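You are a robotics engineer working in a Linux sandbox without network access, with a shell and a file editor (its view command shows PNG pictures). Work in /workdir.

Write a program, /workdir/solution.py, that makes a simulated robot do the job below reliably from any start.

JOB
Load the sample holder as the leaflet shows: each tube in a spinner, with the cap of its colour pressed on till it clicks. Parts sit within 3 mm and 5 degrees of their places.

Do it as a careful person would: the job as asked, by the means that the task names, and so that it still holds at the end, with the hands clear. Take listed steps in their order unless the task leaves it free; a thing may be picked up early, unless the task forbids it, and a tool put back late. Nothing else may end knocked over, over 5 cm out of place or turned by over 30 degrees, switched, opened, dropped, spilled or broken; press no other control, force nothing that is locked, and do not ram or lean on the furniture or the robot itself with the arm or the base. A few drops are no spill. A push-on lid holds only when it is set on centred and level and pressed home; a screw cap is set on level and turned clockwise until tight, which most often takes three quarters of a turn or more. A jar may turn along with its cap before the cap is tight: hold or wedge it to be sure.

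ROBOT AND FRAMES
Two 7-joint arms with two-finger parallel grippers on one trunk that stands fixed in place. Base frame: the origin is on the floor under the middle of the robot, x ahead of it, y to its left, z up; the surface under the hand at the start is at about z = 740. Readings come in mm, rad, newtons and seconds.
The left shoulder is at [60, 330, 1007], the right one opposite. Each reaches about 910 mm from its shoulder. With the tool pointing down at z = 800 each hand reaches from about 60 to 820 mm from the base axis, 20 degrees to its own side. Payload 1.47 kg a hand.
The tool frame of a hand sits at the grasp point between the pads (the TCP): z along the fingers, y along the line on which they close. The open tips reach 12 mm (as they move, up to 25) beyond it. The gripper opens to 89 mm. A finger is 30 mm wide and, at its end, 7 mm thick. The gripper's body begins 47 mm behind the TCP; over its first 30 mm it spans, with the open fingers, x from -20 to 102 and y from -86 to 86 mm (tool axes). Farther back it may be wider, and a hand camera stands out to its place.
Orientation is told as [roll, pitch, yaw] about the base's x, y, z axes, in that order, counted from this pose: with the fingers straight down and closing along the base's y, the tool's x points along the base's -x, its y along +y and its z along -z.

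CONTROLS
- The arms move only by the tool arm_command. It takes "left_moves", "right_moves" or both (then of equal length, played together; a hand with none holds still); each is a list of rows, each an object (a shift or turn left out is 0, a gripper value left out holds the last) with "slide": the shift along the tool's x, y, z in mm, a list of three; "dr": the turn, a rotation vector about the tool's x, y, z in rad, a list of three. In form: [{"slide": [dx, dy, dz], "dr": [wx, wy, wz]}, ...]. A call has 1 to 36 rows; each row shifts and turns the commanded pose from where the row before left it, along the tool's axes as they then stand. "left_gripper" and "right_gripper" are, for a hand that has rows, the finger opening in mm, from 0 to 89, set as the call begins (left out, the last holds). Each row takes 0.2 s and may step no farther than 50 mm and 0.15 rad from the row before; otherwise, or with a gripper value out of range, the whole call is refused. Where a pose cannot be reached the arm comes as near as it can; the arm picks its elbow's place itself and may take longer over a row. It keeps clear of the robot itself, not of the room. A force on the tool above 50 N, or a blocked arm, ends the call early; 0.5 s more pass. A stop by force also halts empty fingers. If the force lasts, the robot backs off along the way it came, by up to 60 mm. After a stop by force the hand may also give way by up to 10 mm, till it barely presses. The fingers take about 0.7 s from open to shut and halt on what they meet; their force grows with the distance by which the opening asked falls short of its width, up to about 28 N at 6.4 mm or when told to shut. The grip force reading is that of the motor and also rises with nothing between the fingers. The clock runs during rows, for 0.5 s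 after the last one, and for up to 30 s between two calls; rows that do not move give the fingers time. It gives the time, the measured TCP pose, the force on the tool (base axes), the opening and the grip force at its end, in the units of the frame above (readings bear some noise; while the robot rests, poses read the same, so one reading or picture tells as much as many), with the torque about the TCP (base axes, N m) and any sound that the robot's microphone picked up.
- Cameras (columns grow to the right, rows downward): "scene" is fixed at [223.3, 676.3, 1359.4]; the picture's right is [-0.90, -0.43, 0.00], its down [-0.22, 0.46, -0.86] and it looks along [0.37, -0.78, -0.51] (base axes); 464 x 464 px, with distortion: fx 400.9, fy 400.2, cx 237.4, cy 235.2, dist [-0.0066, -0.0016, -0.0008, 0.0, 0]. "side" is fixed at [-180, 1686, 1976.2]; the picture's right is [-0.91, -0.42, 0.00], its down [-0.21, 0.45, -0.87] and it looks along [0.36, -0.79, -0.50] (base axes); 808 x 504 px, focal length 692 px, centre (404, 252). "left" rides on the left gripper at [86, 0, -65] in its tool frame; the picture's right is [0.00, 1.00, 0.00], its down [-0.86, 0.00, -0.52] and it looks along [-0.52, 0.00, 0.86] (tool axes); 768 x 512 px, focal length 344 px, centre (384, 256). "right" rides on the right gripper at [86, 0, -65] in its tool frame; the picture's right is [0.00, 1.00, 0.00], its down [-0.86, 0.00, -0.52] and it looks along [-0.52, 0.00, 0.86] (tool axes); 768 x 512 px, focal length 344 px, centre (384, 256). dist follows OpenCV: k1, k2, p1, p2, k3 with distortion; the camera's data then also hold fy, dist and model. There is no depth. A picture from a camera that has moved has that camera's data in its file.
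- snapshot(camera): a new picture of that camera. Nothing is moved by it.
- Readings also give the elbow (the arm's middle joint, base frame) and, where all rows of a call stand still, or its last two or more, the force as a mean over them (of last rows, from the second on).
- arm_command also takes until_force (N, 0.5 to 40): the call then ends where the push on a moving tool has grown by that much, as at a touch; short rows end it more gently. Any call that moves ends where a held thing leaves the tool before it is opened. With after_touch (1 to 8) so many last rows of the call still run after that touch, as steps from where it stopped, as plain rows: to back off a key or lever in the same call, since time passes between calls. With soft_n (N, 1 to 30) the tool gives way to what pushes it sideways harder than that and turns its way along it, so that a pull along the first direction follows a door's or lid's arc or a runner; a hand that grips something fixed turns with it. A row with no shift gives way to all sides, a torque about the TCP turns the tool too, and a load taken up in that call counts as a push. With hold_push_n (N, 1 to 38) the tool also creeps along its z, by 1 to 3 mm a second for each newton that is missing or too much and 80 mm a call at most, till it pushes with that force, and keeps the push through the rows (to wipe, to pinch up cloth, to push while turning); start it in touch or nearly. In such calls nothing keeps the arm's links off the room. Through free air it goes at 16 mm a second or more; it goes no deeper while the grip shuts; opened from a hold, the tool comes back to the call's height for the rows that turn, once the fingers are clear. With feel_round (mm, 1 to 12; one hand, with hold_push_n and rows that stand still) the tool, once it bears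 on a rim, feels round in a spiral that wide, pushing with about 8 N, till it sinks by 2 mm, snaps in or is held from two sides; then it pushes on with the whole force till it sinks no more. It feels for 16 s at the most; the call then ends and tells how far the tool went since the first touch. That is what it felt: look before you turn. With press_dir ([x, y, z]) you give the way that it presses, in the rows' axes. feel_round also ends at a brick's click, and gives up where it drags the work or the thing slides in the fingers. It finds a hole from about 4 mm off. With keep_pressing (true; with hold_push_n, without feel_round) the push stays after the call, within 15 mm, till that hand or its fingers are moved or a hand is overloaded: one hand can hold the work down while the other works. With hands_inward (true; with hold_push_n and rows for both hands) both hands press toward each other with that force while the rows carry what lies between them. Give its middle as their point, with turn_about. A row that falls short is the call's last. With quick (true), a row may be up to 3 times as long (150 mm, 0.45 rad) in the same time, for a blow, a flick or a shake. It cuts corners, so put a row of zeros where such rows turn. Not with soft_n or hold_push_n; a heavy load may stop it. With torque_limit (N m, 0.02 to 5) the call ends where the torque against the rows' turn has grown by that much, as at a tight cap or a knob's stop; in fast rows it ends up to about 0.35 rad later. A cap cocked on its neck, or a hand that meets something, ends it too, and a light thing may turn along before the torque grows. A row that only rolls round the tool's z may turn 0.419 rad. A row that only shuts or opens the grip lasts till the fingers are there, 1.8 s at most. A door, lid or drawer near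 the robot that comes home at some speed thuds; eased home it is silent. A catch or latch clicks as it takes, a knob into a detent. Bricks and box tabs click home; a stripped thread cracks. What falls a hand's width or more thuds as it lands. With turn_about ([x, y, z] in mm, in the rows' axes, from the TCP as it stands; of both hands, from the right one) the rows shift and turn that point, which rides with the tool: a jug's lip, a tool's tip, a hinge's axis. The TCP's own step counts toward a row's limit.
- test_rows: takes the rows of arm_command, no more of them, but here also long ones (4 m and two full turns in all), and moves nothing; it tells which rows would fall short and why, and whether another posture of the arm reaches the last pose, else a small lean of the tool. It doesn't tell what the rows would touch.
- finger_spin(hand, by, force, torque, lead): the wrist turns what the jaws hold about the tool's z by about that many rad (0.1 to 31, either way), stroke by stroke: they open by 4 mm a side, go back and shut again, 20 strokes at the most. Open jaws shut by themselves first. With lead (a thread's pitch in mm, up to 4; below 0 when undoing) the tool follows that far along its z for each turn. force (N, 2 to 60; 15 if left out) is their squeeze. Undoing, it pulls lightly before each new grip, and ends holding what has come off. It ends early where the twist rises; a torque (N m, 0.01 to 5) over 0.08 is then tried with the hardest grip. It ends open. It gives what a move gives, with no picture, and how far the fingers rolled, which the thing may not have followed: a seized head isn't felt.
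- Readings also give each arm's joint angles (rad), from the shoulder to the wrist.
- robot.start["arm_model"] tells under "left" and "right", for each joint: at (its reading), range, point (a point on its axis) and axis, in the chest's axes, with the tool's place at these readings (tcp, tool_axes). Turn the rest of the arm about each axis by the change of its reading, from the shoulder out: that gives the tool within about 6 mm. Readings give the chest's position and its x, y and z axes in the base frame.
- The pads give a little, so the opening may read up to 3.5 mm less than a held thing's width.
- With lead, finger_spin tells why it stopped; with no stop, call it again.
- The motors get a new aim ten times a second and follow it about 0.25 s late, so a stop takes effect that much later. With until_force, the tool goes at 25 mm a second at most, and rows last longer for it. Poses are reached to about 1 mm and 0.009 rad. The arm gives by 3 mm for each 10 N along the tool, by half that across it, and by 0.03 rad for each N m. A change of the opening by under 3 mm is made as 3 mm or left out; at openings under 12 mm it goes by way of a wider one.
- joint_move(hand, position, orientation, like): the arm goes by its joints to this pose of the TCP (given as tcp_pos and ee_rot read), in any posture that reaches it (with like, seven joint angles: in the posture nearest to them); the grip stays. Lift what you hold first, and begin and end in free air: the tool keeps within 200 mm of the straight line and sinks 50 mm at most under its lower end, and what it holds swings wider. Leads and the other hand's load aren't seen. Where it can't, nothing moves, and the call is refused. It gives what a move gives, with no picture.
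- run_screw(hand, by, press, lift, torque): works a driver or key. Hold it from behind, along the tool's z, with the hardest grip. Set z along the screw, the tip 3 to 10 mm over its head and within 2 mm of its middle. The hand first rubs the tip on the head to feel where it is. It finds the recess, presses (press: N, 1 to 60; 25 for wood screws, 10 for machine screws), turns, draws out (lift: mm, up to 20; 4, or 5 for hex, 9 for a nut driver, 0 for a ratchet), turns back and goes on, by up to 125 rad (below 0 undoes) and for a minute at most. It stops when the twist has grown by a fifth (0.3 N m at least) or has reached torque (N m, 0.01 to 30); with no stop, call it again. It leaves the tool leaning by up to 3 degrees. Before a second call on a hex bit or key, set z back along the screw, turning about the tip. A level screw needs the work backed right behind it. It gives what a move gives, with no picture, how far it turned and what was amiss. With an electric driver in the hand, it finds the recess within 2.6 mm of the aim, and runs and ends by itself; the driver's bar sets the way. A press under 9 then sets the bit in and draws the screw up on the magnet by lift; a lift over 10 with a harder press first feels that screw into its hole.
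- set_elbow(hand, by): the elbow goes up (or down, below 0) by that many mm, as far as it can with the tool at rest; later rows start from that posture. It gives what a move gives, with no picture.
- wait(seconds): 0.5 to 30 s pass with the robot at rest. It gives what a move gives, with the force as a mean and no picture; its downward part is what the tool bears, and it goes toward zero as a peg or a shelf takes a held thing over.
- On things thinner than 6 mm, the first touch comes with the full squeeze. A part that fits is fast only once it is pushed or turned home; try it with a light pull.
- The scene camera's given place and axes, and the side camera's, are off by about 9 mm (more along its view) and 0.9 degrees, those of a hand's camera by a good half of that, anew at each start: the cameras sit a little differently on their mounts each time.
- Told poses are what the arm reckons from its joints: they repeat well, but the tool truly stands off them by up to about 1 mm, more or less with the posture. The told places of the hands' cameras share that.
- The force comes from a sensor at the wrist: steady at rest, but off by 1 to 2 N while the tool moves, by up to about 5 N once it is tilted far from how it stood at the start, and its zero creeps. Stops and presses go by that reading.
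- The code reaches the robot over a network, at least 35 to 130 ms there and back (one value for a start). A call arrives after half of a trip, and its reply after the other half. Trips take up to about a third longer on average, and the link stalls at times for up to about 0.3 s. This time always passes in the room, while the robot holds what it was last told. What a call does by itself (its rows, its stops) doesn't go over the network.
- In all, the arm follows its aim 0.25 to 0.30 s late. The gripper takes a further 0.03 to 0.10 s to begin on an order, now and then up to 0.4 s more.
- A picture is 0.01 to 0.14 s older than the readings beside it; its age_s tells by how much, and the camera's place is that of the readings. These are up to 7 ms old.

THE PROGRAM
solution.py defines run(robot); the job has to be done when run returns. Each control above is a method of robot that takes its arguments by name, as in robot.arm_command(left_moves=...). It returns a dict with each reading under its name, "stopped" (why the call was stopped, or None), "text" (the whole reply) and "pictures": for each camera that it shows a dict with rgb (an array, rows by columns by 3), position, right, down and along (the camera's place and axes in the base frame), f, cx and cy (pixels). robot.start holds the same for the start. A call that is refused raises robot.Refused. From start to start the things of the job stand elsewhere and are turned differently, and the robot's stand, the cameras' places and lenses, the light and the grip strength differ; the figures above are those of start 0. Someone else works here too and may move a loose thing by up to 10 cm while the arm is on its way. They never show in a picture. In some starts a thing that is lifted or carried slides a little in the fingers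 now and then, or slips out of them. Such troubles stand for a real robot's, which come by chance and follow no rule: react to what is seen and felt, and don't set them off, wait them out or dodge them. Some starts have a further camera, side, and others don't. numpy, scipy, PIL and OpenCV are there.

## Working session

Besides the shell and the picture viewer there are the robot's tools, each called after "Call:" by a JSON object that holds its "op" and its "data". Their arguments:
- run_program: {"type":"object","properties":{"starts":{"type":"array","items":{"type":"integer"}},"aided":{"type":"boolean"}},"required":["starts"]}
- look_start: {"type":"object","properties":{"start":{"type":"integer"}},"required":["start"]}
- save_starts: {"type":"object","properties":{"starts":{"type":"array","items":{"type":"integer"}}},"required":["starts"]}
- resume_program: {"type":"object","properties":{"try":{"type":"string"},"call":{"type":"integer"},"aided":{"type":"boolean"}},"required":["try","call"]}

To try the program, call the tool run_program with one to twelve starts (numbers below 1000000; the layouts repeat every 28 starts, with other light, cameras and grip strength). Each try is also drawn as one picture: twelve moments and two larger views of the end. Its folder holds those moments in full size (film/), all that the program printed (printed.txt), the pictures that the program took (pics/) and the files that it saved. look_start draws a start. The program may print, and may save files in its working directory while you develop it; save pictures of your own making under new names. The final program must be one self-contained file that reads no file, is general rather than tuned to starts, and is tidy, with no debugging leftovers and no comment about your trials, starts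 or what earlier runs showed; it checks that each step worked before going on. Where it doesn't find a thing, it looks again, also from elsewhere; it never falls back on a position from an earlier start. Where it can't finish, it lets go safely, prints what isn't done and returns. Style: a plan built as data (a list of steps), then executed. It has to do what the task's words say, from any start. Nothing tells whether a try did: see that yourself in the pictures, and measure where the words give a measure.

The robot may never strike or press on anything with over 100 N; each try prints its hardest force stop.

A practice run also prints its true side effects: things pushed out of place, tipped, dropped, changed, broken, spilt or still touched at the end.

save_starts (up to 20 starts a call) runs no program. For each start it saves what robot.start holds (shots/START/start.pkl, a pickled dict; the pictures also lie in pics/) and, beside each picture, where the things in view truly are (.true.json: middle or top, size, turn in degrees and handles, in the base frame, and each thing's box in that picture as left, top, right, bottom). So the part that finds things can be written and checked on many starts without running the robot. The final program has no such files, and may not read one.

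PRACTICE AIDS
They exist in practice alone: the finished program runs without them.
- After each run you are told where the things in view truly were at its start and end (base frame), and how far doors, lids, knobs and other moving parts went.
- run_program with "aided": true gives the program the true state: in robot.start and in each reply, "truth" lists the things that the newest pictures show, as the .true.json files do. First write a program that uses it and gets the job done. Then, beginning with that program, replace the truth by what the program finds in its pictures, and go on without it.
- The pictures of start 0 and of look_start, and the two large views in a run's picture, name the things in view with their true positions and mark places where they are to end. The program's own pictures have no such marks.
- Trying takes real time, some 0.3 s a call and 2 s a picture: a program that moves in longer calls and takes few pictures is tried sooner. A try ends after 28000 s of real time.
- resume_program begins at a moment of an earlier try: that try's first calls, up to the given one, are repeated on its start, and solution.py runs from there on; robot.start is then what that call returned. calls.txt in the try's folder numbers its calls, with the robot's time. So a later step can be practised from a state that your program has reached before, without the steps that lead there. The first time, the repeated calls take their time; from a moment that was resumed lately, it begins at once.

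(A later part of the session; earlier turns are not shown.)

```bash
cd /workdir && cat src/00_head.py src/10_things.py src/20_picture.py
```

```text
"""Load the NMR sample holder as its leaflet shows: spinners first, then tubes, then caps.

Lengths are in mm and in the base frame unless a name or a comment says otherwise.
"""
import heapq
import itertools
from collections import Counter
from collections.abc import Callable
from dataclasses import dataclass, field, replace
from functools import partial

import cv2
import numpy as np
from scipy.ndimage import gaussian_filter1d, map_coordinates
from scipy.spatial.transform import Rotation

HANDS = ("left", "right")
KINDS = ("spinner", "tube", "cap")      # in the order in which they are loaded
SLOTS = range(4)
COLOURS = ("red", "yellow", "green", "blue")
UP = np.array([0.0, 0.0, 1.0])
TABLE_HEIGHT = 740.0        # as told; the holder's rings give the measured height
NEXT_STATION = 400.0        # the y beyond which the table belongs to another job
TOOL_DOWN = np.diag([-1.0, 1.0, -1.0])


class Setback(Exception):
    """A step did not work out; the message says what was seen or felt."""


class Refusal(Setback):
    """The robot would not make a move, and nothing has moved."""


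def unit(v):
    v = np.asarray(v, float)
    return v / np.maximum(np.linalg.norm(v, axis=-1, keepdims=True), 1e-9)


def turn(rotvec):
    return Rotation.from_rotvec(rotvec).as_matrix()


def turn_between(start, end):
    """Rotation vector, in base axes, that takes the orientation start to end."""
    return Rotation.from_matrix(end @ np.swapaxes(start, -1, -2)).as_rotvec()


def tool_axes(yaw, pitch):
    """Tool orientation with level jaws (degrees); a negative pitch swings the camera under the hand."""
    yaw, pitch = np.broadcast_arrays(yaw, pitch)
    angles = np.stack([np.zeros(yaw.shape), pitch, yaw], -1)
    return Rotation.from_euler("xyz", angles, degrees=True).as_matrix() @ TOOL_DOWN


def pitch_of(rot):
    return np.degrees(np.arctan2(rot[..., 2, 0], -rot[..., 2, 2]))


# The things, and the shape of the hand

def frame_along(axis):
    """Right-handed axes whose z is the given direction."""
    x = unit(np.cross([0.0, 1.0, 0.0] if abs(axis[1]) < 0.9 else UP, axis))
    return np.column_stack([x, np.cross(axis, x), axis])


def level_frame(yaw):
    return turn(yaw * UP)


@dataclass
class Solid:
    """A box, or a cylinder about its own z."""

    centre: np.ndarray
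    axes: np.ndarray
    half: np.ndarray
    cylinder: bool = False

    def distance(self, points):
        """Signed distance of the points from the surface."""
        local = np.abs((points - self.centre) @ self.axes)
        if self.cylinder:
            excess = np.stack([np.hypot(local[..., 0], local[..., 1]), local[..., 2]], -1) - self.half[1:]
        else:
            excess = local - self.half
        return np.linalg.norm(np.maximum(excess, 0), axis=-1) + np.minimum(excess.max(-1), 0)

    def entry(self, eye, points):
        """Where the ray from the eye to each point enters, as a share of the way; inf for a miss."""
        start, way = (eye - self.centre) @ self.axes, (points - eye) @ self.axes + 1e-9
        bounds = np.stack([(-self.half - start) / way, (self.half - start) / way])
        near, far = bounds.min(0).max(-1), bounds.max(0).min(-1)
        if self.cylinder:
            length = (way[..., :2] ** 2).sum(-1)
            middle = -(way[..., :2] @ start[:2]) / length
            spread = middle ** 2 - (start[:2] @ start[:2] - self.half[0] ** 2) / length
            root = np.sqrt(np.maximum(spread, 0))
            near, far = np.maximum(near, middle - root), np.minimum(far, middle + root)
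        return np.where((near < far) & (near > 0), near, np.inf)


@dataclass
class Fixture:
    """Something that stands level on the table: the holder, a plate or the leaflet."""

    origin: np.ndarray
    axes: np.ndarray

    def at(self, local):
        return self.origin + np.asarray(local, float) @ self.axes.T

    def box(self, low, high):
        low, high = np.array(low, float), np.array(high, float)
        return Solid(self.at((low + high) / 2), self.axes, (high - low) / 2)

    def post(self, x, y, radius, height):
        return Solid(self.at([x, y, height / 2]), self.axes, np.array([radius, radius, height / 2]), True)


ROW = np.array([78.0, 26.0, -26.0, -78.0])      # slots 1 to 4, and the sockets of both plates
PLATE_HEIGHT = 12.0
RING_RADIUS, RING_HEIGHT = 14.0, 74.0
BOARD_HALF, RACK_HALF = (60.0, 105.0), (40.0, 105.0)
SOCKET_OFFSET, SOCKET_DEPTH = 30.0, 40.0        # on the board, and in the rack
LEAFLET_WIDTH, LEAFLET_LENGTH, LEAFLET_LEAN = 420.0, 328.0, np.radians(36)

# Sections along each part's axis: radius, from, to, and whether it has the part's colour.
SECTIONS = {
    "spinner": ((8.4, 2.2, 26, True), (12.6, 26, 44.4, True), (12.6, 44.4, 50, False), (12.5, 50, 54.5, True)),
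    "tube": ((3.5, 2, 85, True), (5.1, 118.4, 118.5, False), (5.1, 118.5, 151.8, True), (5.1, 151.8, 151.9, False)),
    "cap": ((7.45, 0.5, 14.6, True),),
}
BODIES = {"spinner": ((8.5, 0, 25), (12.5, 25, 55)), "tube": ((5.0, 0, 178),), "cap": ((7.5, 0, 15),)}
MARK_HEIGHT = {"spinner": 35.0, "tube": 135.0, "cap": 7.5}     # the middle of its boldest colour
# Height of each part's foot over the table: home in the holder, and just above what takes it.
HOME_HEIGHT = {"spinner": 49.0, "tube": 12.0, "cap": 178.5}
MOUTH_HEIGHT = {"spinner": 74.0, "tube": 104.0, "cap": 190.0}
LOOK_HEIGHT = 25.0          # over the mouth, where the held part waits while the camera looks


@dataclass(eq=False)
class Part:
    """A spinner, tube or cap; its axis runs from the foot to the end that belongs on top."""

    kind: str
    colour: str
    foot: np.ndarray
    axis: np.ndarray

    def __str__(self):
        return "spinner" if self.kind == "spinner" else f"{self.colour} {self.kind}"

    @property
    def length(self):
        return BODIES[self.kind][-1][2]

    @property
    def radius(self):
        return BODIES[self.kind][-1][0]

    @property
    def middle(self):
        return self.at(self.length / 2)

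    @property
    def tilt(self):
        return np.degrees(np.arccos(np.clip(self.axis[2], -1, 1)))

    def at(self, height):
        return self.foot + np.multiply.outer(height, self.axis)

    def moved(self, shift, rot=np.eye(3), pivot=np.zeros(3)):
        return replace(self, foot=pivot + rot @ (self.foot - pivot) + shift, axis=rot @ self.axis)

    def flipped(self):
        return replace(self, foot=self.at(self.length), axis=-self.axis)

    def at_rest(self, floor):
        """The part once it has tipped onto the nearer of its end and its side."""
        standing = abs(self.axis[2]) > 0.7
        axis = unit(self.axis * ([0, 0, 1] if standing else [1, 1, 0]))
        middle = np.append(self.middle[:2], floor + (self.length / 2 if standing else self.radius))
        return replace(self, foot=middle - self.length / 2 * axis, axis=axis)

    def solids(self, sections=None):
        axes = frame_along(self.axis)
        return [Solid(self.at((low + high) / 2), axes, np.array([radius, radius, (high - low) / 2]), True)
                for radius, low, high, *_ in sections or BODIES[self.kind]]

    def shows_colour(self, eye, points):
        """Whether the ray to each point first meets a coloured section."""
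        sections = SECTIONS[self.kind]
        entries = np.array([solid.entry(eye, points) for solid in self.solids(sections)])
        return np.isfinite(entries.min(0)) & np.array([s[3] for s in sections])[entries.argmin(0)]

    def outline(self, eye):
        """Points on the border of the part's colour as seen from the eye, with outward normals."""
        axes = frame_along(self.axis)
        x, y, _ = (eye - self.foot) @ axes
        points, tangents = [], []
        for radius, low, high, coloured in SECTIONS[self.kind]:
            if not coloured:
                continue
            angles = np.linspace(0, 2 * np.pi, int(3 * radius), endpoint=False)
            spokes = np.column_stack([np.cos(angles), np.sin(angles), 0 * angles]) @ axes.T
            for height in (low, high):
                points.append(self.at(height) + radius * spokes)
                tangents.append(np.cross(self.axis, spokes))
            heights = np.linspace(low + 1.5, high - 1.5, int(min(12, (high - low) / 2)))
            swing = np.arccos(min(1, radius / max(np.hypot(x, y), 1e-6)))
            for angle in np.arctan2(y, x) + np.array([-swing, swing]):
                points.append(self.at(heights) + radius * axes @ [np.cos(angle), np.sin(angle), 0])
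                tangents.append(np.tile(self.axis, (len(heights), 1)))
        points = np.vstack(points)
        normals = unit(np.cross(np.vstack(tangents), points - eye))
        ahead, behind = self.shows_colour(eye, points + np.multiply.outer([0.3, -0.3], normals))
        normals[ahead] *= -1
        return points[ahead != behind], normals[ahead != behind]

    def core(self):
        """Points well inside the coloured sections."""
        axes = frame_along(self.axis)
        spokes = np.array([[0, 0, 0], [1, 0, 0], [0, 1, 0], [-1, 0, 0], [0, -1, 0]]) @ axes.T
        return np.vstack([(self.at(np.linspace(low + 3, high - 3, 4))[:, None] + 0.6 * radius * spokes).reshape(-1, 3)
                          for radius, low, high, coloured in SECTIONS[self.kind] if coloured and high - low > 6])


def finger_tip(gap):
    """How far the finger tips reach beyond the TCP at this opening."""
    return 12 + np.sqrt(55 ** 2 - (35.47 - (88.8 - gap) / 2) ** 2) - 42.04


def finger_spheres(gap):
    """Rows x, y, z, radius in the tool frame that fill both fingers and their links."""
    tip, half = finger_tip(gap), gap / 2
    rows = [(x, half + 3.5, tip - back, 3.5) for x in np.linspace(-11.5, 11.5, 5) for back in np.arange(3.5, 40, 6)]
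    rows += [(x, half + 10.5, tip - back, 3.5) for x in (-5.5, 0, 5.5) for back in np.arange(11.5, 40, 6)]
    joint = np.array([0, half + 8, tip - 46, 11])
    knuckle = np.array([0, 50 + 0.32 * gap, tip - 64 - 0.12 * gap, 11])
    for start, end in ((joint, knuckle), (knuckle, [0, 38, -90, 13]), (joint, [0, 13, -62, 15])):
        rows += list(np.linspace(start, end, 5))
    rows = np.array(rows)
    return np.vstack([rows, rows * [1, -1, 1, 1]])


PALM_SPHERES = np.array(
    [(x, y, z, 21) for z, xs in ((-66, (-2, 14)), (-90, (-8, 15)), (-115, (-14, 17)), (-140, (-18, 18)))
     for x in xs for y in (-33, -11, 11, 33)]
    + [(0, 0, -165, 43), (0, 0, -195, 46), (-42, 0, -94, 21), (-42, 0, -106, 21)]
    + [(96, 0, -80, 22), (76, 0, -94, 11), (62, 0, -103, 11), (48, 0, -112, 11)], float)


# Pictures, and fitting parts to them

# Logarithms of red / green and blue / green, with the room's grey at zero.
HUES = {"tan": (0.18, -0.32), "yellow": (0.22, -1.2), "orange": (0.65, -1.1),
        "red": (1.1, -0.1), "green": (-0.73, -0.6), "blue": (-0.42, 0.62)}
# Mixes of red, green and blue that are zero on anything grey and high on the colour.
CONTRASTS = {"tan": (0.7, 0.3, -1.0), "yellow": (0.6, 0.4, -1.0), "red": (1.0, -0.5, -0.5),
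             "green": (-0.6, 1.0, -0.4), "blue": (-0.6, -0.4, 1.0)}
SHADED_RIM = 0.3        # pixels by which shading draws the border of a colour inward


class Picture:
    """A picture of a hand camera, with the corrections for that camera's mount and colour cast."""

    def __init__(self, shot, hand, tcp, tool, gap):
        self.hand, self.tcp, self.tool, self.gap = hand, tcp, tool, gap
        self.rgb = np.asarray(shot["rgb"])[..., :3]
        self.focal = float(shot["f"])
        self.centre = np.array([shot["cx"], shot["cy"]], float) - 0.5
        self.told_eye = np.array(shot["position"], float)
        self.told_axes = Rotation.from_matrix(np.column_stack([shot["right"], shot["down"], shot["along"]])).as_matrix()
        self.correct(np.zeros(6), np.ones(3))

    def correct(self, mount, gains):
        """Applies the mount's shift and turn (in the camera's axes) and the gains of the three colours."""
        self.eye = self.told_eye + self.told_axes @ mount[:3]
        self.axes = self.told_axes @ turn(mount[3:])
        self.gains = gains
        self.layers = {}

    def project(self, points):
        local = (points - self.eye) @ self.axes
        return self.centre + self.focal * local[..., :2] / np.maximum(local[..., 2:], 1e-3)

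    def layer(self, name):
        """One value a pixel: "light", "clear" of the hand, "is <colour>", or the contrast of a colour."""
        if name not in self.layers:
            if name == "light":
                image = self.rgb.mean(2, dtype=np.float32)
            elif name == "clear":
                image = self.clear_of_hand()
            elif name == "hue":
                image = self.hues()
            elif name.startswith("is "):
                image = self.layer("hue") == list(HUES).index(name[3:])
            else:
                image = self.rgb @ (self.gains * CONTRASTS[name]).astype(np.float32)
                self.layers = {other: kept for other, kept in self.layers.items() if other not in CONTRASTS}
            self.layers[name] = image
        return self.layers[name]

    def clear_of_hand(self):
        """One for each pixel that the fingers do not cover."""
        mask = np.ones(self.rgb.shape[:2], np.uint8)
        spheres = finger_spheres(self.gap)
        centres = self.tcp + spheres[:, :3] @ self.tool.T
        margins = np.where(np.abs(spheres[:, 1]) > self.gap / 2 + 5, 3.0, 0.8)
        sizes = self.focal * (spheres[:, 3] + margins) / ((centres - self.eye) @ self.axes[:, 2])
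        for pixel, size in zip(self.project(centres), sizes):
            if 0 < size < 400:
                cv2.circle(mask, (round(pixel[0]), round(pixel[1])), round(size), 0, -1)
        return mask

    def hues(self):
        """Index into HUES of each pixel's colour, or -1 for a grey one."""
        smooth = cv2.GaussianBlur(self.rgb.astype(np.float32), (0, 0), 0.8)
        red, green, blue = np.moveaxis(np.log(smooth * self.gains + 6), 2, 0)
        chroma = np.stack([red - green, blue - green], -1)
        strength = np.linalg.norm(chroma, axis=-1)
        hue = (chroma @ unit(list(HUES.values())).T).argmax(-1)
        warm = hue < 3
        hue[warm] = np.where(strength < 0.58, 0, np.where(chroma[..., 0] < 0.36 * strength, 1, 2))[warm]
        return np.where(strength > np.where(warm, 0.24, 0.33), hue, -1).astype(np.int8)

    def sample(self, name, points):
        """The layer's value at each point in space; zero outside the picture."""
        pixels = self.project(points)
        return map_coordinates(self.layer(name), [pixels[..., 1], pixels[..., 0]], np.float32, order=1)

    def sees(self, points, screens=()):
        """Which points are in the picture, hidden neither by the fingers nor by one of the solids."""
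        seen = self.sample("clear", points) > 0.99
        for solid in screens:
            seen &= solid.entry(self.eye, points) > 1
        return seen

    def across(self, points, tangents, outward):
        """The normals of an edge as this camera sees it."""
        normals = unit(np.cross(self.eye - points, tangents))
        return normals * np.sign((normals * outward).sum(1, keepdims=True))

    def edge_offsets(self, name, points, normals, reach, sign=1):
        """How far along each normal the layer falls most steeply, and by how much a pixel."""
        scale = np.linalg.norm(points - self.eye, axis=1) / self.focal
        span = np.ceil(reach / np.median(scale)) + 3
        steps = np.arange(-span, span + 0.1, 0.5)
        probes = points[:, None] + (scale[:, None] * steps)[..., None] * normals[:, None]
        slope = -2 * sign * gaussian_filter1d(self.sample(name, probes), 1.6, axis=1, order=1, mode="nearest")
        best = (slope * (1 - 0.5 * (steps / span) ** 2))[:, 3:-3].argmax(1) + 3
        before, peak, after = (slope[np.arange(len(points)), best + k] for k in (-1, 0, 1))
        nudge = np.clip(0.5 * (after - before) / np.maximum(2 * peak - before - after, 1e-6), -1, 1)
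        pixels = self.project(probes[:, [0, -1]])
        inside = ((pixels > 0) & (pixels < np.array(self.rgb.shape[1::-1]) - 1)).all((1, 2))
        return (steps[best] + 0.5 * nudge) * scale, peak * inside


def robust_step(rates, offsets, weights, scale, pull, spread):
    """Least squares that discounts offsets far beyond the scale, drawn toward pull within spread."""
    step = np.zeros(rates.shape[1])
    for width in scale * np.array([4, 2, 1, 1, 1]):
        weighted = rates.T * weights / (1 + ((offsets - rates @ step) / width) ** 2)
        step = np.linalg.solve(weighted @ rates + np.diag(spread ** -2.0), weighted @ offsets + pull / spread ** 2)
    return step


def motion_rates(points, normals, pivot, axes=np.eye(3)):
    """How a shift and a turn about the pivot, in the given axes, move each point along its normal."""
    return np.hstack([normals @ axes, np.cross(points - pivot, normals) @ axes])


def fit_part(part, pictures, spread, screens=(), axes=np.eye(3), pivot=None, reach=5.0):
    """Moves the part onto its colour's edges. Returns it and the share of its outline that lies on them.

    spread tells how far it may be off: three shifts and three turns (degrees) in the given axes.
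    """
    spread = np.concatenate([spread[:3], np.radians(spread[3:])])
    pivot = part.middle if pivot is None else pivot
    total, match = np.zeros(6), 0.0
    for width in (reach, 0.6 * reach, 1.5, 1.0):
        rates, offsets, found = [], [], []
        for picture in pictures:
            points, normals = part.outline(picture.eye)
            seen = picture.sees(points - 1.5 * normals, screens)
            if seen.sum() < 6:
                continue
            points, normals = points[seen], normals[seen]
            offset, slope = picture.edge_offsets(part.colour, points, normals, width)
            rates.append(motion_rates(points, normals, pivot, axes))
            offsets.append(offset + SHADED_RIM * np.linalg.norm(points - picture.eye, axis=1) / picture.focal)
            found.append(slope > max(1.5, 0.2 * np.percentile(slope, 80)))
        if not rates:
            return part, 0.0
        rates, offsets, found = np.vstack(rates), np.concatenate(offsets), np.concatenate(found)
        step = robust_step(rates, offsets, 2.0 * found, max(0.4, width / 4), -total, spread)
        total += step
        part = part.moved(axes @ step[:3], turn(axes @ step[3:]), pivot)
        pivot = pivot + axes @ step[:3]
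        match = np.mean(found * np.exp(-0.5 * ((offsets - rates @ step) / 0.7) ** 2))
    return part, match


def colour_votes(colour, points, pictures, screens=()):
    """For each point, how many pictures show the colour there, and how many see the point at all."""
    votes, views = np.zeros((2,) + points.shape[:-1])
    for picture in pictures:
        seen = picture.sees(points, screens)
        votes += seen * picture.sample("is " + colour, points)
        views += seen
    return votes, views


def colour_share(part, pictures, screens=()):
    """The share of the part's visible inside at which the pictures show its colour."""
    votes, views = colour_votes(part.colour, part.core(), pictures, screens)
    return votes.sum() / max(views.sum(), 1)
```

Call:
{"op": "run_program", "data": {"starts": [239,240,241,242,243,244]}}

```text
start 239: the program ran to its end; ended at 692 s after 465 calls; force stops 0; side effects: none; picture: runs/035_start239/film.png
truly, at the start (base frame, mm): spinner middle [777.0, -89.0, 767.0], turned -109.0 degrees; spinner middle [608.0, -256.0, 767.0], turned 40.0 degrees; spinner middle [554.0, 99.0, 767.0], turned 56.0 degrees; spinner middle [569.0, 31.0, 767.0], turned -126.0 degrees; red sample tube middle [689.0, 294.0, 841.0], turned -53.0 degrees; yellow sample tube middle [606.0, 231.0, 841.0], turned -53.0 degrees; blue sample tube middle [730.0, 326.0, 841.0], turned -53.0 degrees; green sample tube middle [648.0, 263.0, 841.0], turned -53.0 degrees; red cap middle [566.0, -284.0, 747.0], turned -11.0 degrees; yellow cap middle [647.0, 73.0, 747.0], turned -137.0 degrees; blue cap middle [688.0, -110.0, 747.0], turned 103.0 degrees; green cap middle [506.0, -263.0, 747.0], turned 110.0 degrees; thumb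 nut middle [590.0, 570.0, 767.0], turned -90.0 degrees; thumb nut middle [590.0, 510.0, 767.0], turned -90.0 degrees
truly, at the end (base frame, mm): spinner middle [695.0, -38.0, 816.0], turned -92.0 degrees; spinner middle [695.0, 14.0, 816.0], turned -77.0 degrees; spinner middle [695.0, 118.0, 816.0], turned 146.0 degrees; spinner middle [695.0, 66.0, 816.0], turned 147.0 degrees; red sample tube middle [695.0, 119.0, 841.0], turned -67.0 degrees; yellow sample tube middle [695.0, 66.0, 841.0], turned 83.0 degrees; blue sample tube middle [695.0, 14.0, 841.0], turned -67.0 degrees; green sample tube middle [695.0, -38.0, 841.0], turned -127.0 degrees; red cap middle [695.0, 118.0, 926.0], turned -116.0 degrees; yellow cap middle [695.0, 66.0, 927.0], turned -138.0 degrees; blue cap middle [694.0, 13.0, 927.0], turned 69.0 degrees; green cap middle [695.0, -38.0, 926.0], turned -10.0 degrees; thumb nut middle [590.0, 510.0, 767.0], turned -90.0 degrees
done: the holder is loaded

start 240: the program ran to its end; ended at 711 s after 472 calls; force stops 0; side effects: none; picture: runs/035_start240/film.png
truly, at the start (base frame, mm): spinner middle [712.0, -77.0, 767.0], turned -64.0 degrees; spinner middle [560.0, -48.0, 767.0], turned -36.0 degrees; spinner middle [721.0, 41.0, 767.0], turned -70.0 degrees; spinner middle [496.0, 101.0, 767.0], turned 134.0 degrees; red sample tube middle [731.0, 286.0, 841.0], turned -63.0 degrees; yellow sample tube middle [638.0, 239.0, 841.0], turned -63.0 degrees; blue sample tube middle [778.0, 309.0, 841.0], turned -63.0 degrees; green sample tube middle [685.0, 263.0, 841.0], turned -63.0 degrees; red cap middle [597.0, -287.0, 747.0], turned 60.0 degrees; yellow cap middle [747.0, -249.0, 747.0],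 turned -168.0 degrees; blue cap middle [521.0, -93.0, 747.0], turned -153.0 degrees; green cap middle [543.0, -263.0, 747.0], turned 0.0 degrees; spinner board middle [603.0, -193.0, 757.0], turned -89.0 degrees; thumb nut middle [540.0, 570.0, 767.0], turned -90.0 degrees; thumb nut middle [540.0, 510.0, 767.0], turned -90.0 degrees; thumb nut middle [605.0, 570.0, 767.0], turned -90.0 degrees
truly, at the end (base frame, mm): spinner middle [645.0, 14.0, 816.0], turned -60.0 degrees; spinner middle [644.0, 66.0, 816.0], turned 0.0 degrees; spinner middle [645.0, -38.0, 816.0], turned -64.0 degrees; spinner middle [644.0, 118.0, 816.0], turned -180.0 degrees; red sample tube middle [645.0, 118.0, 841.0], turned -80.0 degrees; yellow sample tube middle [644.0, 66.0, 841.0], turned -78.0 degrees; blue sample tube middle [645.0, 14.0, 841.0], turned -93.0 degrees; green sample tube middle [645.0, -38.0, 841.0], turned -94.0 degrees; red cap middle [645.0, 119.0, 927.0], turned -128.0 degrees; yellow cap middle [645.0, 66.0, 927.0], turned -138.0 degrees; blue cap middle [645.0, 14.0, 927.0], turned -150.0 degrees; green cap middle [645.0, -38.0, 926.0], turned 45.0 degrees; thumb nut middle [540.0, 510.0, 767.0], turned -90.0 degrees; thumb nut middle [540.0, 570.0, 767.0], turned -90.0 degrees
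done: the holder is loaded

start 241: the program ran to its end; ended at 946 s after 602 calls; force stops 0; side effects: none; picture: runs/035_start241/film.png
truly, at the start (base frame, mm): spinner middle [707.0, -111.0, 767.0], turned 70.0 degrees; spinner middle [695.0, -168.0, 767.0], turned 90.0 degrees; spinner middle [670.0, -322.0, 779.0], turned -157.0 degrees; spinner middle [510.0, 36.0, 767.0], turned -61.0 degrees; red sample tube middle [715.0, 169.0, 841.0], turned -93.0 degrees; yellow sample tube middle [611.0, 175.0, 841.0], turned -93.0 degrees; blue sample tube middle [767.0, 166.0, 841.0], turned -93.0 degrees; green sample tube middle [663.0, 172.0, 841.0], turned -93.0 degrees; red cap middle [756.0, -190.0, 747.0], turned 89.0 degrees; yellow cap middle [480.0, -239.0, 747.0], turned -20.0 degrees; blue cap middle [521.0, -129.0, 747.0], turned -167.0 degrees; green cap middle [750.0, -94.0, 747.0], turned 76.0 degrees; spinner board middle [659.0, -297.0, 757.0], turned -89.0 degrees; thumb nut middle [540.0, 410.0, 767.0], turned -90.0 degrees
truly, at the end (base frame, mm): spinner middle [645.0, -138.0, 816.0], turned 72.0 degrees; spinner middle [645.0, -86.0, 816.0], turned 96.0 degrees; spinner middle [645.0, -34.0, 816.0], turned -91.0 degrees; spinner middle [645.0, 18.0, 816.0], turned -17.0 degrees; red sample tube middle [645.0, 18.0, 841.0], turned -109.0 degrees; yellow sample tube middle [645.0, -34.0, 841.0], turned -109.0 degrees; blue sample tube middle [645.0, -86.0, 841.0], turned -122.0 degrees; green sample tube middle [645.0, -138.0, 841.0], turned -169.0 degrees; red cap middle [645.0, 18.0, 926.0], turned 97.0 degrees; yellow cap middle [645.0, -34.0, 927.0], turned 24.0 degrees; blue cap middle [645.0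, -86.0, 926.0], turned -162.0 degrees; green cap middle [645.0, -138.0, 927.0], turned 75.0 degrees; thumb nut middle [540.0, 410.0, 767.0], turned -90.0 degrees; thumb nut middle [540.0, 470.0, 767.0], turned -90.0 degrees; thumb nut middle [605.0, 410.0, 767.0], turned -90.0 degrees; thumb nut middle [605.0, 470.0, 767.0], turned -90.0 degrees
load spinner 1 of 4: the spinner slipped out of the fingers
load spinner 2 of 4: the spinner slipped out of the fingers
done: the holder is loaded

start 242: the program ran to its end; ended at 755 s after 489 calls; force stops 0; side effects: none; picture: runs/035_start242/film.png
truly, at the start (base frame, mm): spinner middle [619.0, -149.0, 767.0], turned 174.0 degrees; spinner middle [650.0, -316.0, 767.0], turned -112.0 degrees; spinner middle [748.0, -29.0, 767.0], turned -80.0 degrees; spinner middle [719.0, -187.0, 779.0], turned 105.0 degrees; red sample tube middle [673.0, 233.0, 841.0], turned -86.0 degrees; yellow sample tube middle [569.0, 226.0, 841.0], turned -86.0 degrees; blue sample tube middle [725.0, 236.0, 841.0], turned -86.0 degrees; green sample tube middle [621.0, 230.0, 841.0], turned -86.0 degrees; red cap middle [634.0, -74.0, 747.0], turned 154.0 degrees; yellow cap middle [495.0, -230.0, 747.0], turned -71.0 degrees; blue cap middle [537.0, -275.0, 747.0], turned -174.0 degrees; green cap middle [565.0, -21.0, 747.0], turned 11.0 degrees; spinner board middle [672.0, -237.0, 757.0], turned -88.0 degrees; tube holder middle [647.0, 231.0, 766.0], turned -86.0 degrees
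truly, at the end (base frame, mm): spinner middle [695.0, 16.0, 816.0], turned -177.0 degrees; spinner middle [695.0, -36.0, 816.0], turned 32.0 degrees; spinner middle [695.0, 68.0, 816.0], turned 128.0 degrees; spinner middle [695.0, -88.0, 816.0], turned 122.0 degrees; red sample tube middle [695.0, 68.0, 841.0], turned -102.0 degrees; yellow sample tube middle [695.0, 16.0, 841.0], turned -117.0 degrees; blue sample tube middle [694.0, -36.0, 841.0], turned -117.0 degrees; green sample tube middle [694.0, -87.0, 841.0], turned -86.0 degrees; red cap middle [695.0, 68.0, 926.0], turned 153.0 degrees; yellow cap middle [695.0, 16.0, 926.0], turned -26.0 degrees; blue cap middle [694.0, -36.0, 926.0], turned 66.0 degrees; green cap middle [694.0, -88.0, 926.0], turned 85.0 degrees; thumb nut middle [590.0, 460.0, 767.0], turned -90.0 degrees
done: the holder is loaded

start 243: the program ran to its end; ended at 678 s after 461 calls; force stops 0; side effects: none; picture: runs/035_start243/film.png
truly, at the start (base frame, mm): spinner middle [759.0, -138.0, 767.0], turned 7.0 degrees; spinner middle [590.0, 108.0, 767.0], turned -141.0 degrees; spinner middle [735.0, -20.0, 767.0], turned 75.0 degrees; spinner middle [451.0, -90.0, 767.0], turned 99.0 degrees; red sample tube middle [683.0, 230.0, 841.0], turned -117.0 degrees; yellow sample tube middle [590.0, 278.0, 841.0], turned -117.0 degrees; blue sample tube middle [729.0, 206.0, 841.0], turned -117.0 degrees; green sample tube middle [637.0, 254.0, 841.0], turned -117.0 degrees; red cap middle [491.0, -40.0, 747.0], turned -169.0 degrees; yellow cap middle [558.0, -277.0, 747.0], turned -33.0 degrees; blue cap middle [508.0, -296.0, 747.0], turned 93.0 degrees; green cap middle [482.0, -134.0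, 747.0], turned 25.0 degrees; thumb nut middle [540.0, 570.0, 767.0], turned -90.0 degrees; thumb nut middle [540.0, 510.0, 767.0], turned -90.0 degrees; thumb nut middle [605.0, 570.0, 767.0], turned -90.0 degrees; thumb nut middle [605.0, 510.0, 767.0], turned -90.0 degrees
truly, at the end (base frame, mm): spinner middle [645.0, -38.0, 816.0], turned 30.0 degrees; spinner middle [645.0, 66.0, 816.0], turned -138.0 degrees; spinner middle [645.0, 15.0, 816.0], turned 90.0 degrees; spinner middle [645.0, 118.0, 816.0], turned 72.0 degrees; red sample tube middle [645.0, 118.0, 841.0], turned -131.0 degrees; yellow sample tube middle [644.0, 66.0, 841.0], turned -17.0 degrees; blue sample tube middle [645.0, 15.0, 841.0], turned -132.0 degrees; green sample tube middle [646.0, -38.0, 841.0], turned 150.0 degrees; red cap middle [645.0, 118.0, 926.0], turned -153.0 degrees; yellow cap middle [644.0, 66.0, 926.0], turned 75.0 degrees; blue cap middle [645.0, 15.0, 926.0], turned -127.0 degrees; green cap middle [646.0, -38.0, 926.0], turned 114.0 degrees; thumb nut middle [540.0, 510.0, 767.0], turned -90.0 degrees; thumb nut middle [540.0, 570.0, 767.0], turned -90.0 degrees
done: the holder is loaded

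start 244: the program ran to its end; ended at 753 s after 488 calls; force stops 0; side effects: none; picture: runs/035_start244/film.png
truly, at the start (base frame, mm): spinner middle [610.0, -94.0, 767.0], turned -148.0 degrees; spinner middle [541.0, -385.0, 767.0], turned 179.0 degrees; spinner middle [719.0, -198.0, 767.0], turned -26.0 degrees; spinner middle [677.0, -378.0, 767.0], turned -64.0 degrees; red sample tube middle [749.0, 144.0, 841.0], turned -101.0 degrees; yellow sample tube middle [647.0, 164.0, 841.0], turned -101.0 degrees; blue sample tube middle [800.0, 134.0, 841.0], turned -101.0 degrees; green sample tube middle [698.0, 154.0, 841.0], turned -101.0 degrees; red cap middle [542.0, -151.0, 747.0], turned 29.0 degrees; yellow cap middle [761.0, -179.0, 747.0], turned -23.0 degrees; blue cap middle [591.0, -288.0, 759.0], turned -79.0 degrees; green cap middle [658.0, -303.0, 759.0], turned 176.0 degrees; thumb nut middle [590.0, 470.0, 767.0], turned -90.0 degrees; thumb nut middle [590.0, 410.0, 767.0], turned -90.0 degrees; spinner board middle [693.0, -304.0, 757.0], turned -96.0 degrees; thumb nut middle [655.0, 470.0, 767.0], turned -90.0 degrees
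truly, at the end (base frame, mm): spinner middle [695.0, -34.0, 816.0], turned -131.0 degrees; spinner middle [695.0, 18.0, 816.0], turned 79.0 degrees; spinner middle [696.0, -137.0, 816.0], turned -30.0 degrees; spinner middle [695.0, -85.0, 816.0], turned 30.0 degrees; red sample tube middle [695.0, 19.0, 841.0], turned -101.0 degrees; yellow sample tube middle [695.0, -34.0, 841.0], turned -130.0 degrees; blue sample tube middle [694.0, -85.0, 841.0], turned -110.0 degrees; green sample tube middle [695.0, -138.0, 841.0], turned -160.0 degrees; red cap middle [695.0, 19.0, 926.0], turned 59.0 degrees; yellow cap middle [695.0, -34.0, 926.0], turned -52.0 degrees; blue cap middle [695.0, -85.0, 926.0], turned 26.0 degrees; green cap middle [694.0, -138.0, 927.0], turned 177.0 degrees; thumb nut middle [590.0, 410.0, 767.0], turned -90.0 degrees; thumb nut middle [590.0, 470.0, 767.0], turned -90.0 degrees
done: the holder is loaded
```

View /workdir/runs/035_start241/film.png

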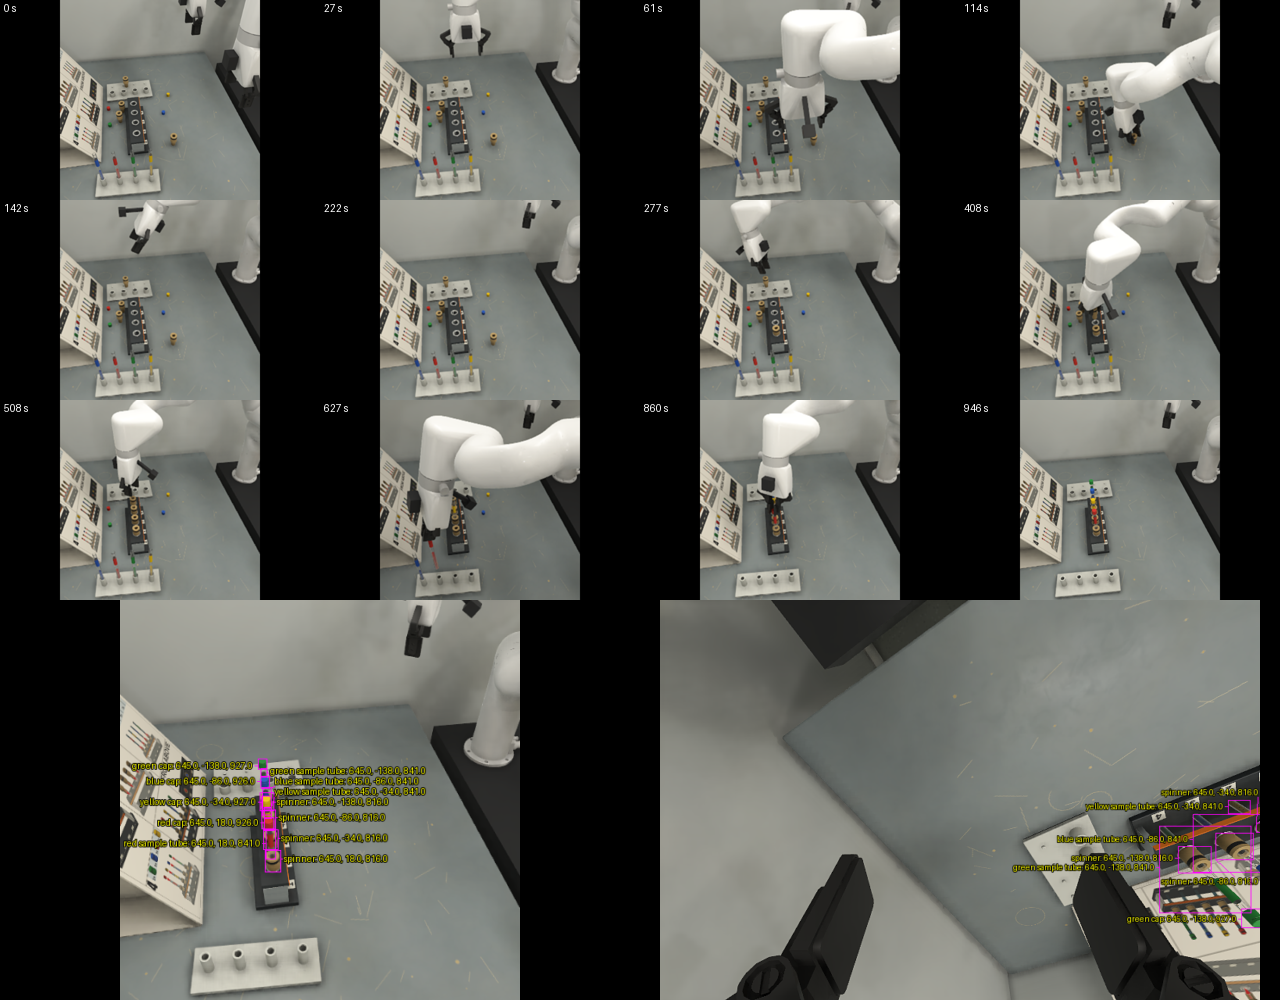

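```bash
cd /workdir; ls runs/035_start241 runs/035_start241/film | head -40; ls runs/035_start241/pics | wc -l; df -h /workdir | tail -1
```

```text
runs/035_start241:
calls.txt
film
film.png
pics
printed.txt
solution.py

runs/035_start241/film:
00_0s.png
01_27s.png
02_61s.png
03_114s.png
04_142s.png
05_222s.png
06_277s.png
07_408s.png
08_508s.png
09_627s.png
10_860s.png
11_946s.png
240
/dev/vda        252G   20G   62G  24% /
```

Call:
{"op": "run_program", "data": {"starts": [245,246,247,248,249,250]}}

```text
start 245: the program ran to its end; ended at 959 s after 609 calls; force stops 0; side effects: none; picture: runs/036_start245/film.png
truly, at the start (base frame, mm): spinner middle [533.0, -107.0, 767.0], turned 52.0 degrees; spinner middle [562.0, 0.0, 767.0], turned -94.0 degrees; spinner middle [445.0, -365.0, 767.0], turned -58.0 degrees; spinner middle [538.0, -180.0, 767.0], turned 83.0 degrees; red sample tube middle [617.0, 140.0, 841.0], turned -76.0 degrees; yellow sample tube middle [516.0, 115.0, 841.0], turned -76.0 degrees; blue sample tube middle [668.0, 152.0, 841.0], turned -76.0 degrees; green sample tube middle [567.0, 127.0, 841.0], turned -76.0 degrees; red cap middle [622.0, -216.0, 747.0], turned 29.0 degrees; yellow cap middle [695.0, -136.0, 747.0], turned 155.0 degrees; blue cap middle [717.0, -406.0, 747.0], turned -156.0 degrees; green cap middle [500.0, -185.0, 747.0], turned 147.0 degrees; tube holder middle [592.0, 133.0, 766.0], turned -76.0 degrees; spinner board middle [567.0, -292.0, 757.0], turned -90.0 degrees; thumb nut middle [540.0, 410.0, 767.0], turned -90.0 degrees; thumb nut middle [605.0, 410.0, 767.0], turned -90.0 degrees
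truly, at the end (base frame, mm): spinner middle [645.0, -34.0, 816.0], turned 59.0 degrees; spinner middle [645.0, -138.0, 816.0], turned -107.0 degrees; spinner middle [645.0, 18.0, 816.0], turned -120.0 degrees; spinner middle [645.0, -86.0, 816.0], turned 150.0 degrees; red sample tube middle [645.0, 18.0, 841.0], turned -91.0 degrees; yellow sample tube middle [644.0, -34.0, 841.0], turned -91.0 degrees; blue sample tube middle [645.0, -86.0, 841.0], turned -91.0 degrees; green sample tube middle [645.0, -138.0, 841.0], turned -107.0 degrees; red cap middle [645.0, 18.0, 927.0], turned -142.0 degrees; yellow cap middle [644.0, -34.0, 926.0], turned -101.0 degrees; blue cap middle [646.0, -86.0, 927.0], turned -129.0 degrees; green cap middle [645.0, -138.0, 927.0], turned 144.0 degrees; thumb nut middle [540.0, 410.0, 767.0], turned -90.0 degrees; thumb nut middle [540.0, 470.0, 767.0], turned -90.0 degrees; spinner board middle [567.0, -292.0, 757.0], turned -90.0 degrees; thumb nut middle [605.0, 410.0, 767.0], turned -90.0 degrees
load spinner 3 of 4: the spinner slipped out of the fingers
done: the holder is loaded

start 246: the program ran to its end; ended at 688 s after 458 calls; force stops 0; side effects: none; picture: runs/036_start246/film.png
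truly, at the start (base frame, mm): spinner middle [666.0, -173.0, 779.0], turned -174.0 degrees; spinner middle [706.0, -357.0, 767.0], turned -6.0 degrees; spinner middle [571.0, -9.0, 767.0], turned -139.0 degrees; spinner middle [796.0, 84.0, 767.0], turned -175.0 degrees; red sample tube middle [693.0, 211.0, 841.0], turned -87.0 degrees; yellow sample tube middle [589.0, 205.0, 841.0], turned -87.0 degrees; blue sample tube middle [745.0, 214.0, 841.0], turned -87.0 degrees; green sample tube middle [641.0, 208.0, 841.0], turned -87.0 degrees; red cap middle [611.0, 56.0, 747.0], turned -155.0 degrees; yellow cap middle [740.0, -314.0, 747.0], turned -71.0 degrees; blue cap middle [558.0, -244.0, 759.0], turned 120.0 degrees; green cap middle [630.0, -124.0, 747.0], turned -62.0 degrees; tube holder middle [667.0, 209.0, 766.0], turned -87.0 degrees; spinner board middle [601.0, -235.0, 757.0], turned -81.0 degrees; thumb nut middle [590.0, 460.0, 767.0], turned -90.0 degrees
truly, at the end (base frame, mm): spinner middle [695.0, 16.0, 816.0], turned 116.0 degrees; spinner middle [694.0, -36.0, 816.0], turned 30.0 degrees; spinner middle [695.0, 68.0, 816.0], turned 149.0 degrees; spinner middle [695.0, -88.0, 816.0], turned 150.0 degrees; red sample tube middle [695.0, 68.0, 841.0], turned -101.0 degrees; yellow sample tube middle [694.0, 16.0, 841.0], turned -117.0 degrees; blue sample tube middle [694.0, -36.0, 841.0], turned -117.0 degrees; green sample tube middle [695.0, -87.0, 841.0], turned -88.0 degrees; red cap middle [695.0, 68.0, 927.0], turned -170.0 degrees; yellow cap middle [694.0, 16.0, 926.0], turned -12.0 degrees; blue cap middle [694.0, -36.0, 926.0], turned -120.0 degrees; green cap middle [695.0, -87.0, 926.0], turned -63.0 degrees; thumb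 nut middle [590.0, 460.0, 767.0], turned -90.0 degrees; spinner board middle [601.0, -235.0, 757.0], turned -81.0 degrees
done: the holder is loaded

start 247: the program ran to its end; ended at 734 s after 479 calls; force stops 0; side effects: none; picture: runs/036_start247/film.png
truly, at the start (base frame, mm): spinner middle [729.0, -204.0, 767.0], turned 60.0 degrees; spinner middle [466.0, -224.0, 767.0], turned -20.0 degrees; spinner middle [756.0, -75.0, 767.0], turned 162.0 degrees; spinner middle [744.0, 60.0, 767.0], turned -41.0 degrees; red sample tube middle [634.0, 182.0, 841.0], turned -77.0 degrees; yellow sample tube middle [532.0, 159.0, 841.0], turned -77.0 degrees; blue sample tube middle [685.0, 193.0, 841.0], turned -77.0 degrees; green sample tube middle [583.0, 171.0, 841.0], turned -77.0 degrees; red cap middle [451.0, -304.0, 747.0], turned 3.0 degrees; yellow cap middle [743.0, -329.0, 747.0], turned 135.0 degrees; blue cap middle [447.0, -260.0, 747.0], turned -3.0 degrees; green cap middle [598.0, -354.0, 747.0], turned -102.0 degrees; thumb nut middle [540.0, 470.0, 767.0], turned -90.0 degrees; red gasket middle [550.0, 840.0, 769.0], turned -90.0 degrees; thumb nut middle [605.0, 470.0, 767.0], turned -90.0 degrees; thumb nut middle [540.0, 410.0, 767.0], turned -90.0 degrees
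truly, at the end (base frame, mm): spinner middle [645.0, -34.0, 816.0], turned 75.0 degrees; spinner middle [645.0, 18.0, 816.0], turned 28.0 degrees; spinner middle [645.0, -138.0, 816.0], turned 162.0 degrees; spinner middle [645.0, -85.0, 816.0], turned -60.0 degrees; red sample tube middle [645.0, 18.0, 841.0], turned -101.0 degrees; yellow sample tube middle [645.0, -34.0, 841.0], turned -93.0 degrees; blue sample tube middle [644.0, -85.0, 841.0], turned -107.0 degrees; green sample tube middle [645.0, -138.0, 841.0], turned -107.0 degrees; red cap middle [646.0, 19.0, 927.0], turned 153.0 degrees; yellow cap middle [645.0, -34.0, 926.0], turned 180.0 degrees; blue cap middle [645.0, -85.0, 926.0], turned -77.0 degrees; green cap middle [645.0, -137.0, 927.0], turned -72.0 degrees; thumb nut middle [540.0, 410.0, 767.0], turned -90.0 degrees; thumb nut middle [540.0, 470.0, 767.0], turned -90.0 degrees; thumb nut middle [605.0, 410.0, 767.0], turned -90.0 degrees; thumb nut middle [605.0, 470.0, 767.0], turned -90.0 degrees
done: the holder is loaded

start 248: the program ran to its end; ended at 720 s after 473 calls; force stops 0; side effects: none; picture: runs/036_start248/film.png
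truly, at the start (base frame, mm): spinner middle [602.0, -199.0, 767.0], turned -18.0 degrees; spinner middle [522.0, -163.0, 767.0], turned -82.0 degrees; spinner middle [758.0, -36.0, 767.0], turned 172.0 degrees; spinner middle [582.0, 14.0, 767.0], turned 50.0 degrees; red sample tube middle [714.0, 183.0, 841.0], turned -82.0 degrees; yellow sample tube middle [611.0, 169.0, 841.0], turned -82.0 degrees; blue sample tube middle [765.0, 190.0, 841.0], turned -82.0 degrees; green sample tube middle [662.0, 176.0, 841.0], turned -82.0 degrees; red cap middle [613.0, -322.0, 759.0], turned -99.0 degrees; yellow cap middle [693.0, -20.0, 747.0], turned 42.0 degrees; blue cap middle [484.0, -184.0, 747.0], turned 140.0 degrees; green cap middle [477.0, -47.0, 747.0], turned 129.0 degrees; red gasket middle [550.0, 840.0, 769.0], turned -90.0 degrees; thumb nut middle [540.0, 470.0, 767.0], turned -90.0 degrees; parts board middle [615.0, 840.0, 755.0], turned -90.0 degrees; thumb nut middle [605.0, 470.0, 767.0], turned -90.0 degrees
truly, at the end (base frame, mm): spinner middle [644.0, -86.0, 816.0], turned 30.0 degrees; spinner middle [645.0, 18.0, 816.0], turned -67.0 degrees; spinner middle [645.0, -138.0, 816.0], turned -155.0 degrees; spinner middle [645.0, -34.0, 816.0], turned 53.0 degrees; red sample tube middle [645.0, 18.0, 841.0], turned -97.0 degrees; yellow sample tube middle [645.0, -34.0, 841.0], turned -97.0 degrees; blue sample tube middle [644.0, -86.0, 841.0], turned -110.0 degrees; green sample tube middle [645.0, -138.0, 841.0], turned -82.0 degrees; red cap middle [645.0, 18.0, 927.0], turned -37.0 degrees; yellow cap middle [645.0, -34.0, 927.0], turned -154.0 degrees; blue cap middle [645.0, -86.0, 927.0], turned -141.0 degrees; green cap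 middle [645.0, -138.0, 927.0], turned 118.0 degrees; thumb nut middle [540.0, 410.0, 767.0], turned -90.0 degrees; thumb nut middle [540.0, 470.0, 767.0], turned -90.0 degrees; thumb nut middle [605.0, 410.0, 767.0], turned -90.0 degrees; thumb nut middle [605.0, 470.0, 767.0], turned -90.0 degrees
done: the holder is loaded

start 249: the program ran to its end; ended at 845 s after 531 calls; force stops 0; side effects: none; picture: runs/036_start249/film.png
truly, at the start (base frame, mm): spinner middle [425.0, -210.0, 767.0], turned -22.0 degrees; spinner middle [483.0, 8.0, 767.0], turned 48.0 degrees; spinner middle [671.0, -302.0, 767.0], turned -19.0 degrees; spinner middle [532.0, -245.0, 767.0], turned -27.0 degrees; red sample tube middle [726.0, 291.0, 841.0], turned -59.0 degrees; yellow sample tube middle [637.0, 238.0, 841.0], turned -59.0 degrees; blue sample tube middle [771.0, 318.0, 841.0], turned -59.0 degrees; green sample tube middle [681.0, 264.0, 841.0], turned -59.0 degrees; red cap middle [662.0, -239.0, 747.0], turned -94.0 degrees; yellow cap middle [719.0, -86.0, 747.0], turned 149.0 degrees; blue cap middle [745.0, 9.0, 747.0], turned 69.0 degrees; green cap middle [525.0, -162.0, 759.0], turned 160.0 degrees; spinner board middle [551.0, -172.0, 757.0], turned -95.0 degrees; tube holder middle [704.0, 278.0, 766.0], turned -59.0 degrees
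truly, at the end (base frame, mm): spinner middle [645.0, 66.0, 816.0], turned 25.0 degrees; spinner middle [645.0, 15.0, 816.0], turned 121.0 degrees; spinner middle [645.0, 118.0, 816.0], turned 42.0 degrees; spinner middle [646.0, -38.0, 816.0], turned -90.0 degrees; red sample tube middle [644.0, 118.0, 841.0], turned -74.0 degrees; yellow sample tube middle [644.0, 66.0, 841.0], turned -74.0 degrees; blue sample tube middle [645.0, 15.0, 841.0], turned -89.0 degrees; green sample tube middle [645.0, -38.0, 841.0], turned -89.0 degrees; red cap middle [644.0, 118.0, 926.0], turned -91.0 degrees; yellow cap middle [645.0, 66.0, 927.0], turned 119.0 degrees; blue cap middle [646.0, 15.0, 926.0], turned 89.0 degrees; green cap middle [645.0, -38.0, 926.0], turned -170.0 degrees; thumb nut middle [540.0, 510.0, 767.0], turned -90.0 degrees; spinner board middle [551.0, -172.0, 757.0], turned -95.0 degrees; thumb nut middle [540.0, 570.0, 767.0], turned -90.0 degrees
done: the holder is loaded

start 250: the program ran to its end; ended at 662 s after 453 calls; force stops 0; side effects: none; picture: runs/036_start250/film.png
truly, at the start (base frame, mm): spinner middle [588.0, -303.0, 767.0], turned 92.0 degrees; spinner middle [486.0, 123.0, 767.0], turned -162.0 degrees; spinner middle [533.0, -26.0, 767.0], turned 177.0 degrees; spinner middle [599.0, -211.0, 779.0], turned -175.0 degrees; red sample tube middle [619.0, 249.0, 841.0], turned -109.0 degrees; yellow sample tube middle [520.0, 282.0, 841.0], turned -109.0 degrees; blue sample tube middle [668.0, 232.0, 841.0], turned -109.0 degrees; green sample tube middle [569.0, 266.0, 841.0], turned -109.0 degrees; red cap middle [490.0, 59.0, 747.0], turned -58.0 degrees; yellow cap middle [658.0, -197.0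, 759.0], turned -152.0 degrees; blue cap middle [498.0, 16.0, 747.0], turned -81.0 degrees; green cap middle [479.0, -167.0, 747.0], turned 39.0 degrees; tube holder middle [594.0, 257.0, 766.0], turned -109.0 degrees; spinner board middle [615.0, -199.0, 757.0], turned -90.0 degrees; leaflet middle [837.0, 55.0, 873.0], turned -90.0 degrees
truly, at the end (base frame, mm): spinner middle [645.0, 14.0, 816.0], turned -150.0 degrees; spinner middle [645.0, 118.0, 816.0], turned -120.0 degrees; spinner middle [645.0, 66.0, 816.0], turned -109.0 degrees; spinner middle [645.0, -38.0, 816.0], turned 123.0 degrees; red sample tube middle [645.0, 118.0, 841.0], turned 146.0 degrees; yellow sample tube middle [645.0, 66.0, 841.0], turned -17.0 degrees; blue sample tube middle [644.0, 14.0, 841.0], turned -134.0 degrees; green sample tube middle [645.0, -39.0, 841.0], turned 101.0 degrees; red cap middle [644.0, 118.0, 927.0], turned -44.0 degrees; yellow cap middle [645.0, 66.0, 926.0], turned -115.0 degrees; blue cap middle [645.0, 14.0, 927.0], turned -171.0 degrees; green cap middle [645.0, -38.0, 927.0], turned 102.0 degrees; thumb nut middle [540.0, 510.0, 767.0], turned -90.0 degrees; tube holder middle [594.0, 257.0, 766.0], turned -109.0 degrees; thumb nut middle [540.0, 570.0, 767.0], turned -90.0 degrees
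done: the holder is loaded
```

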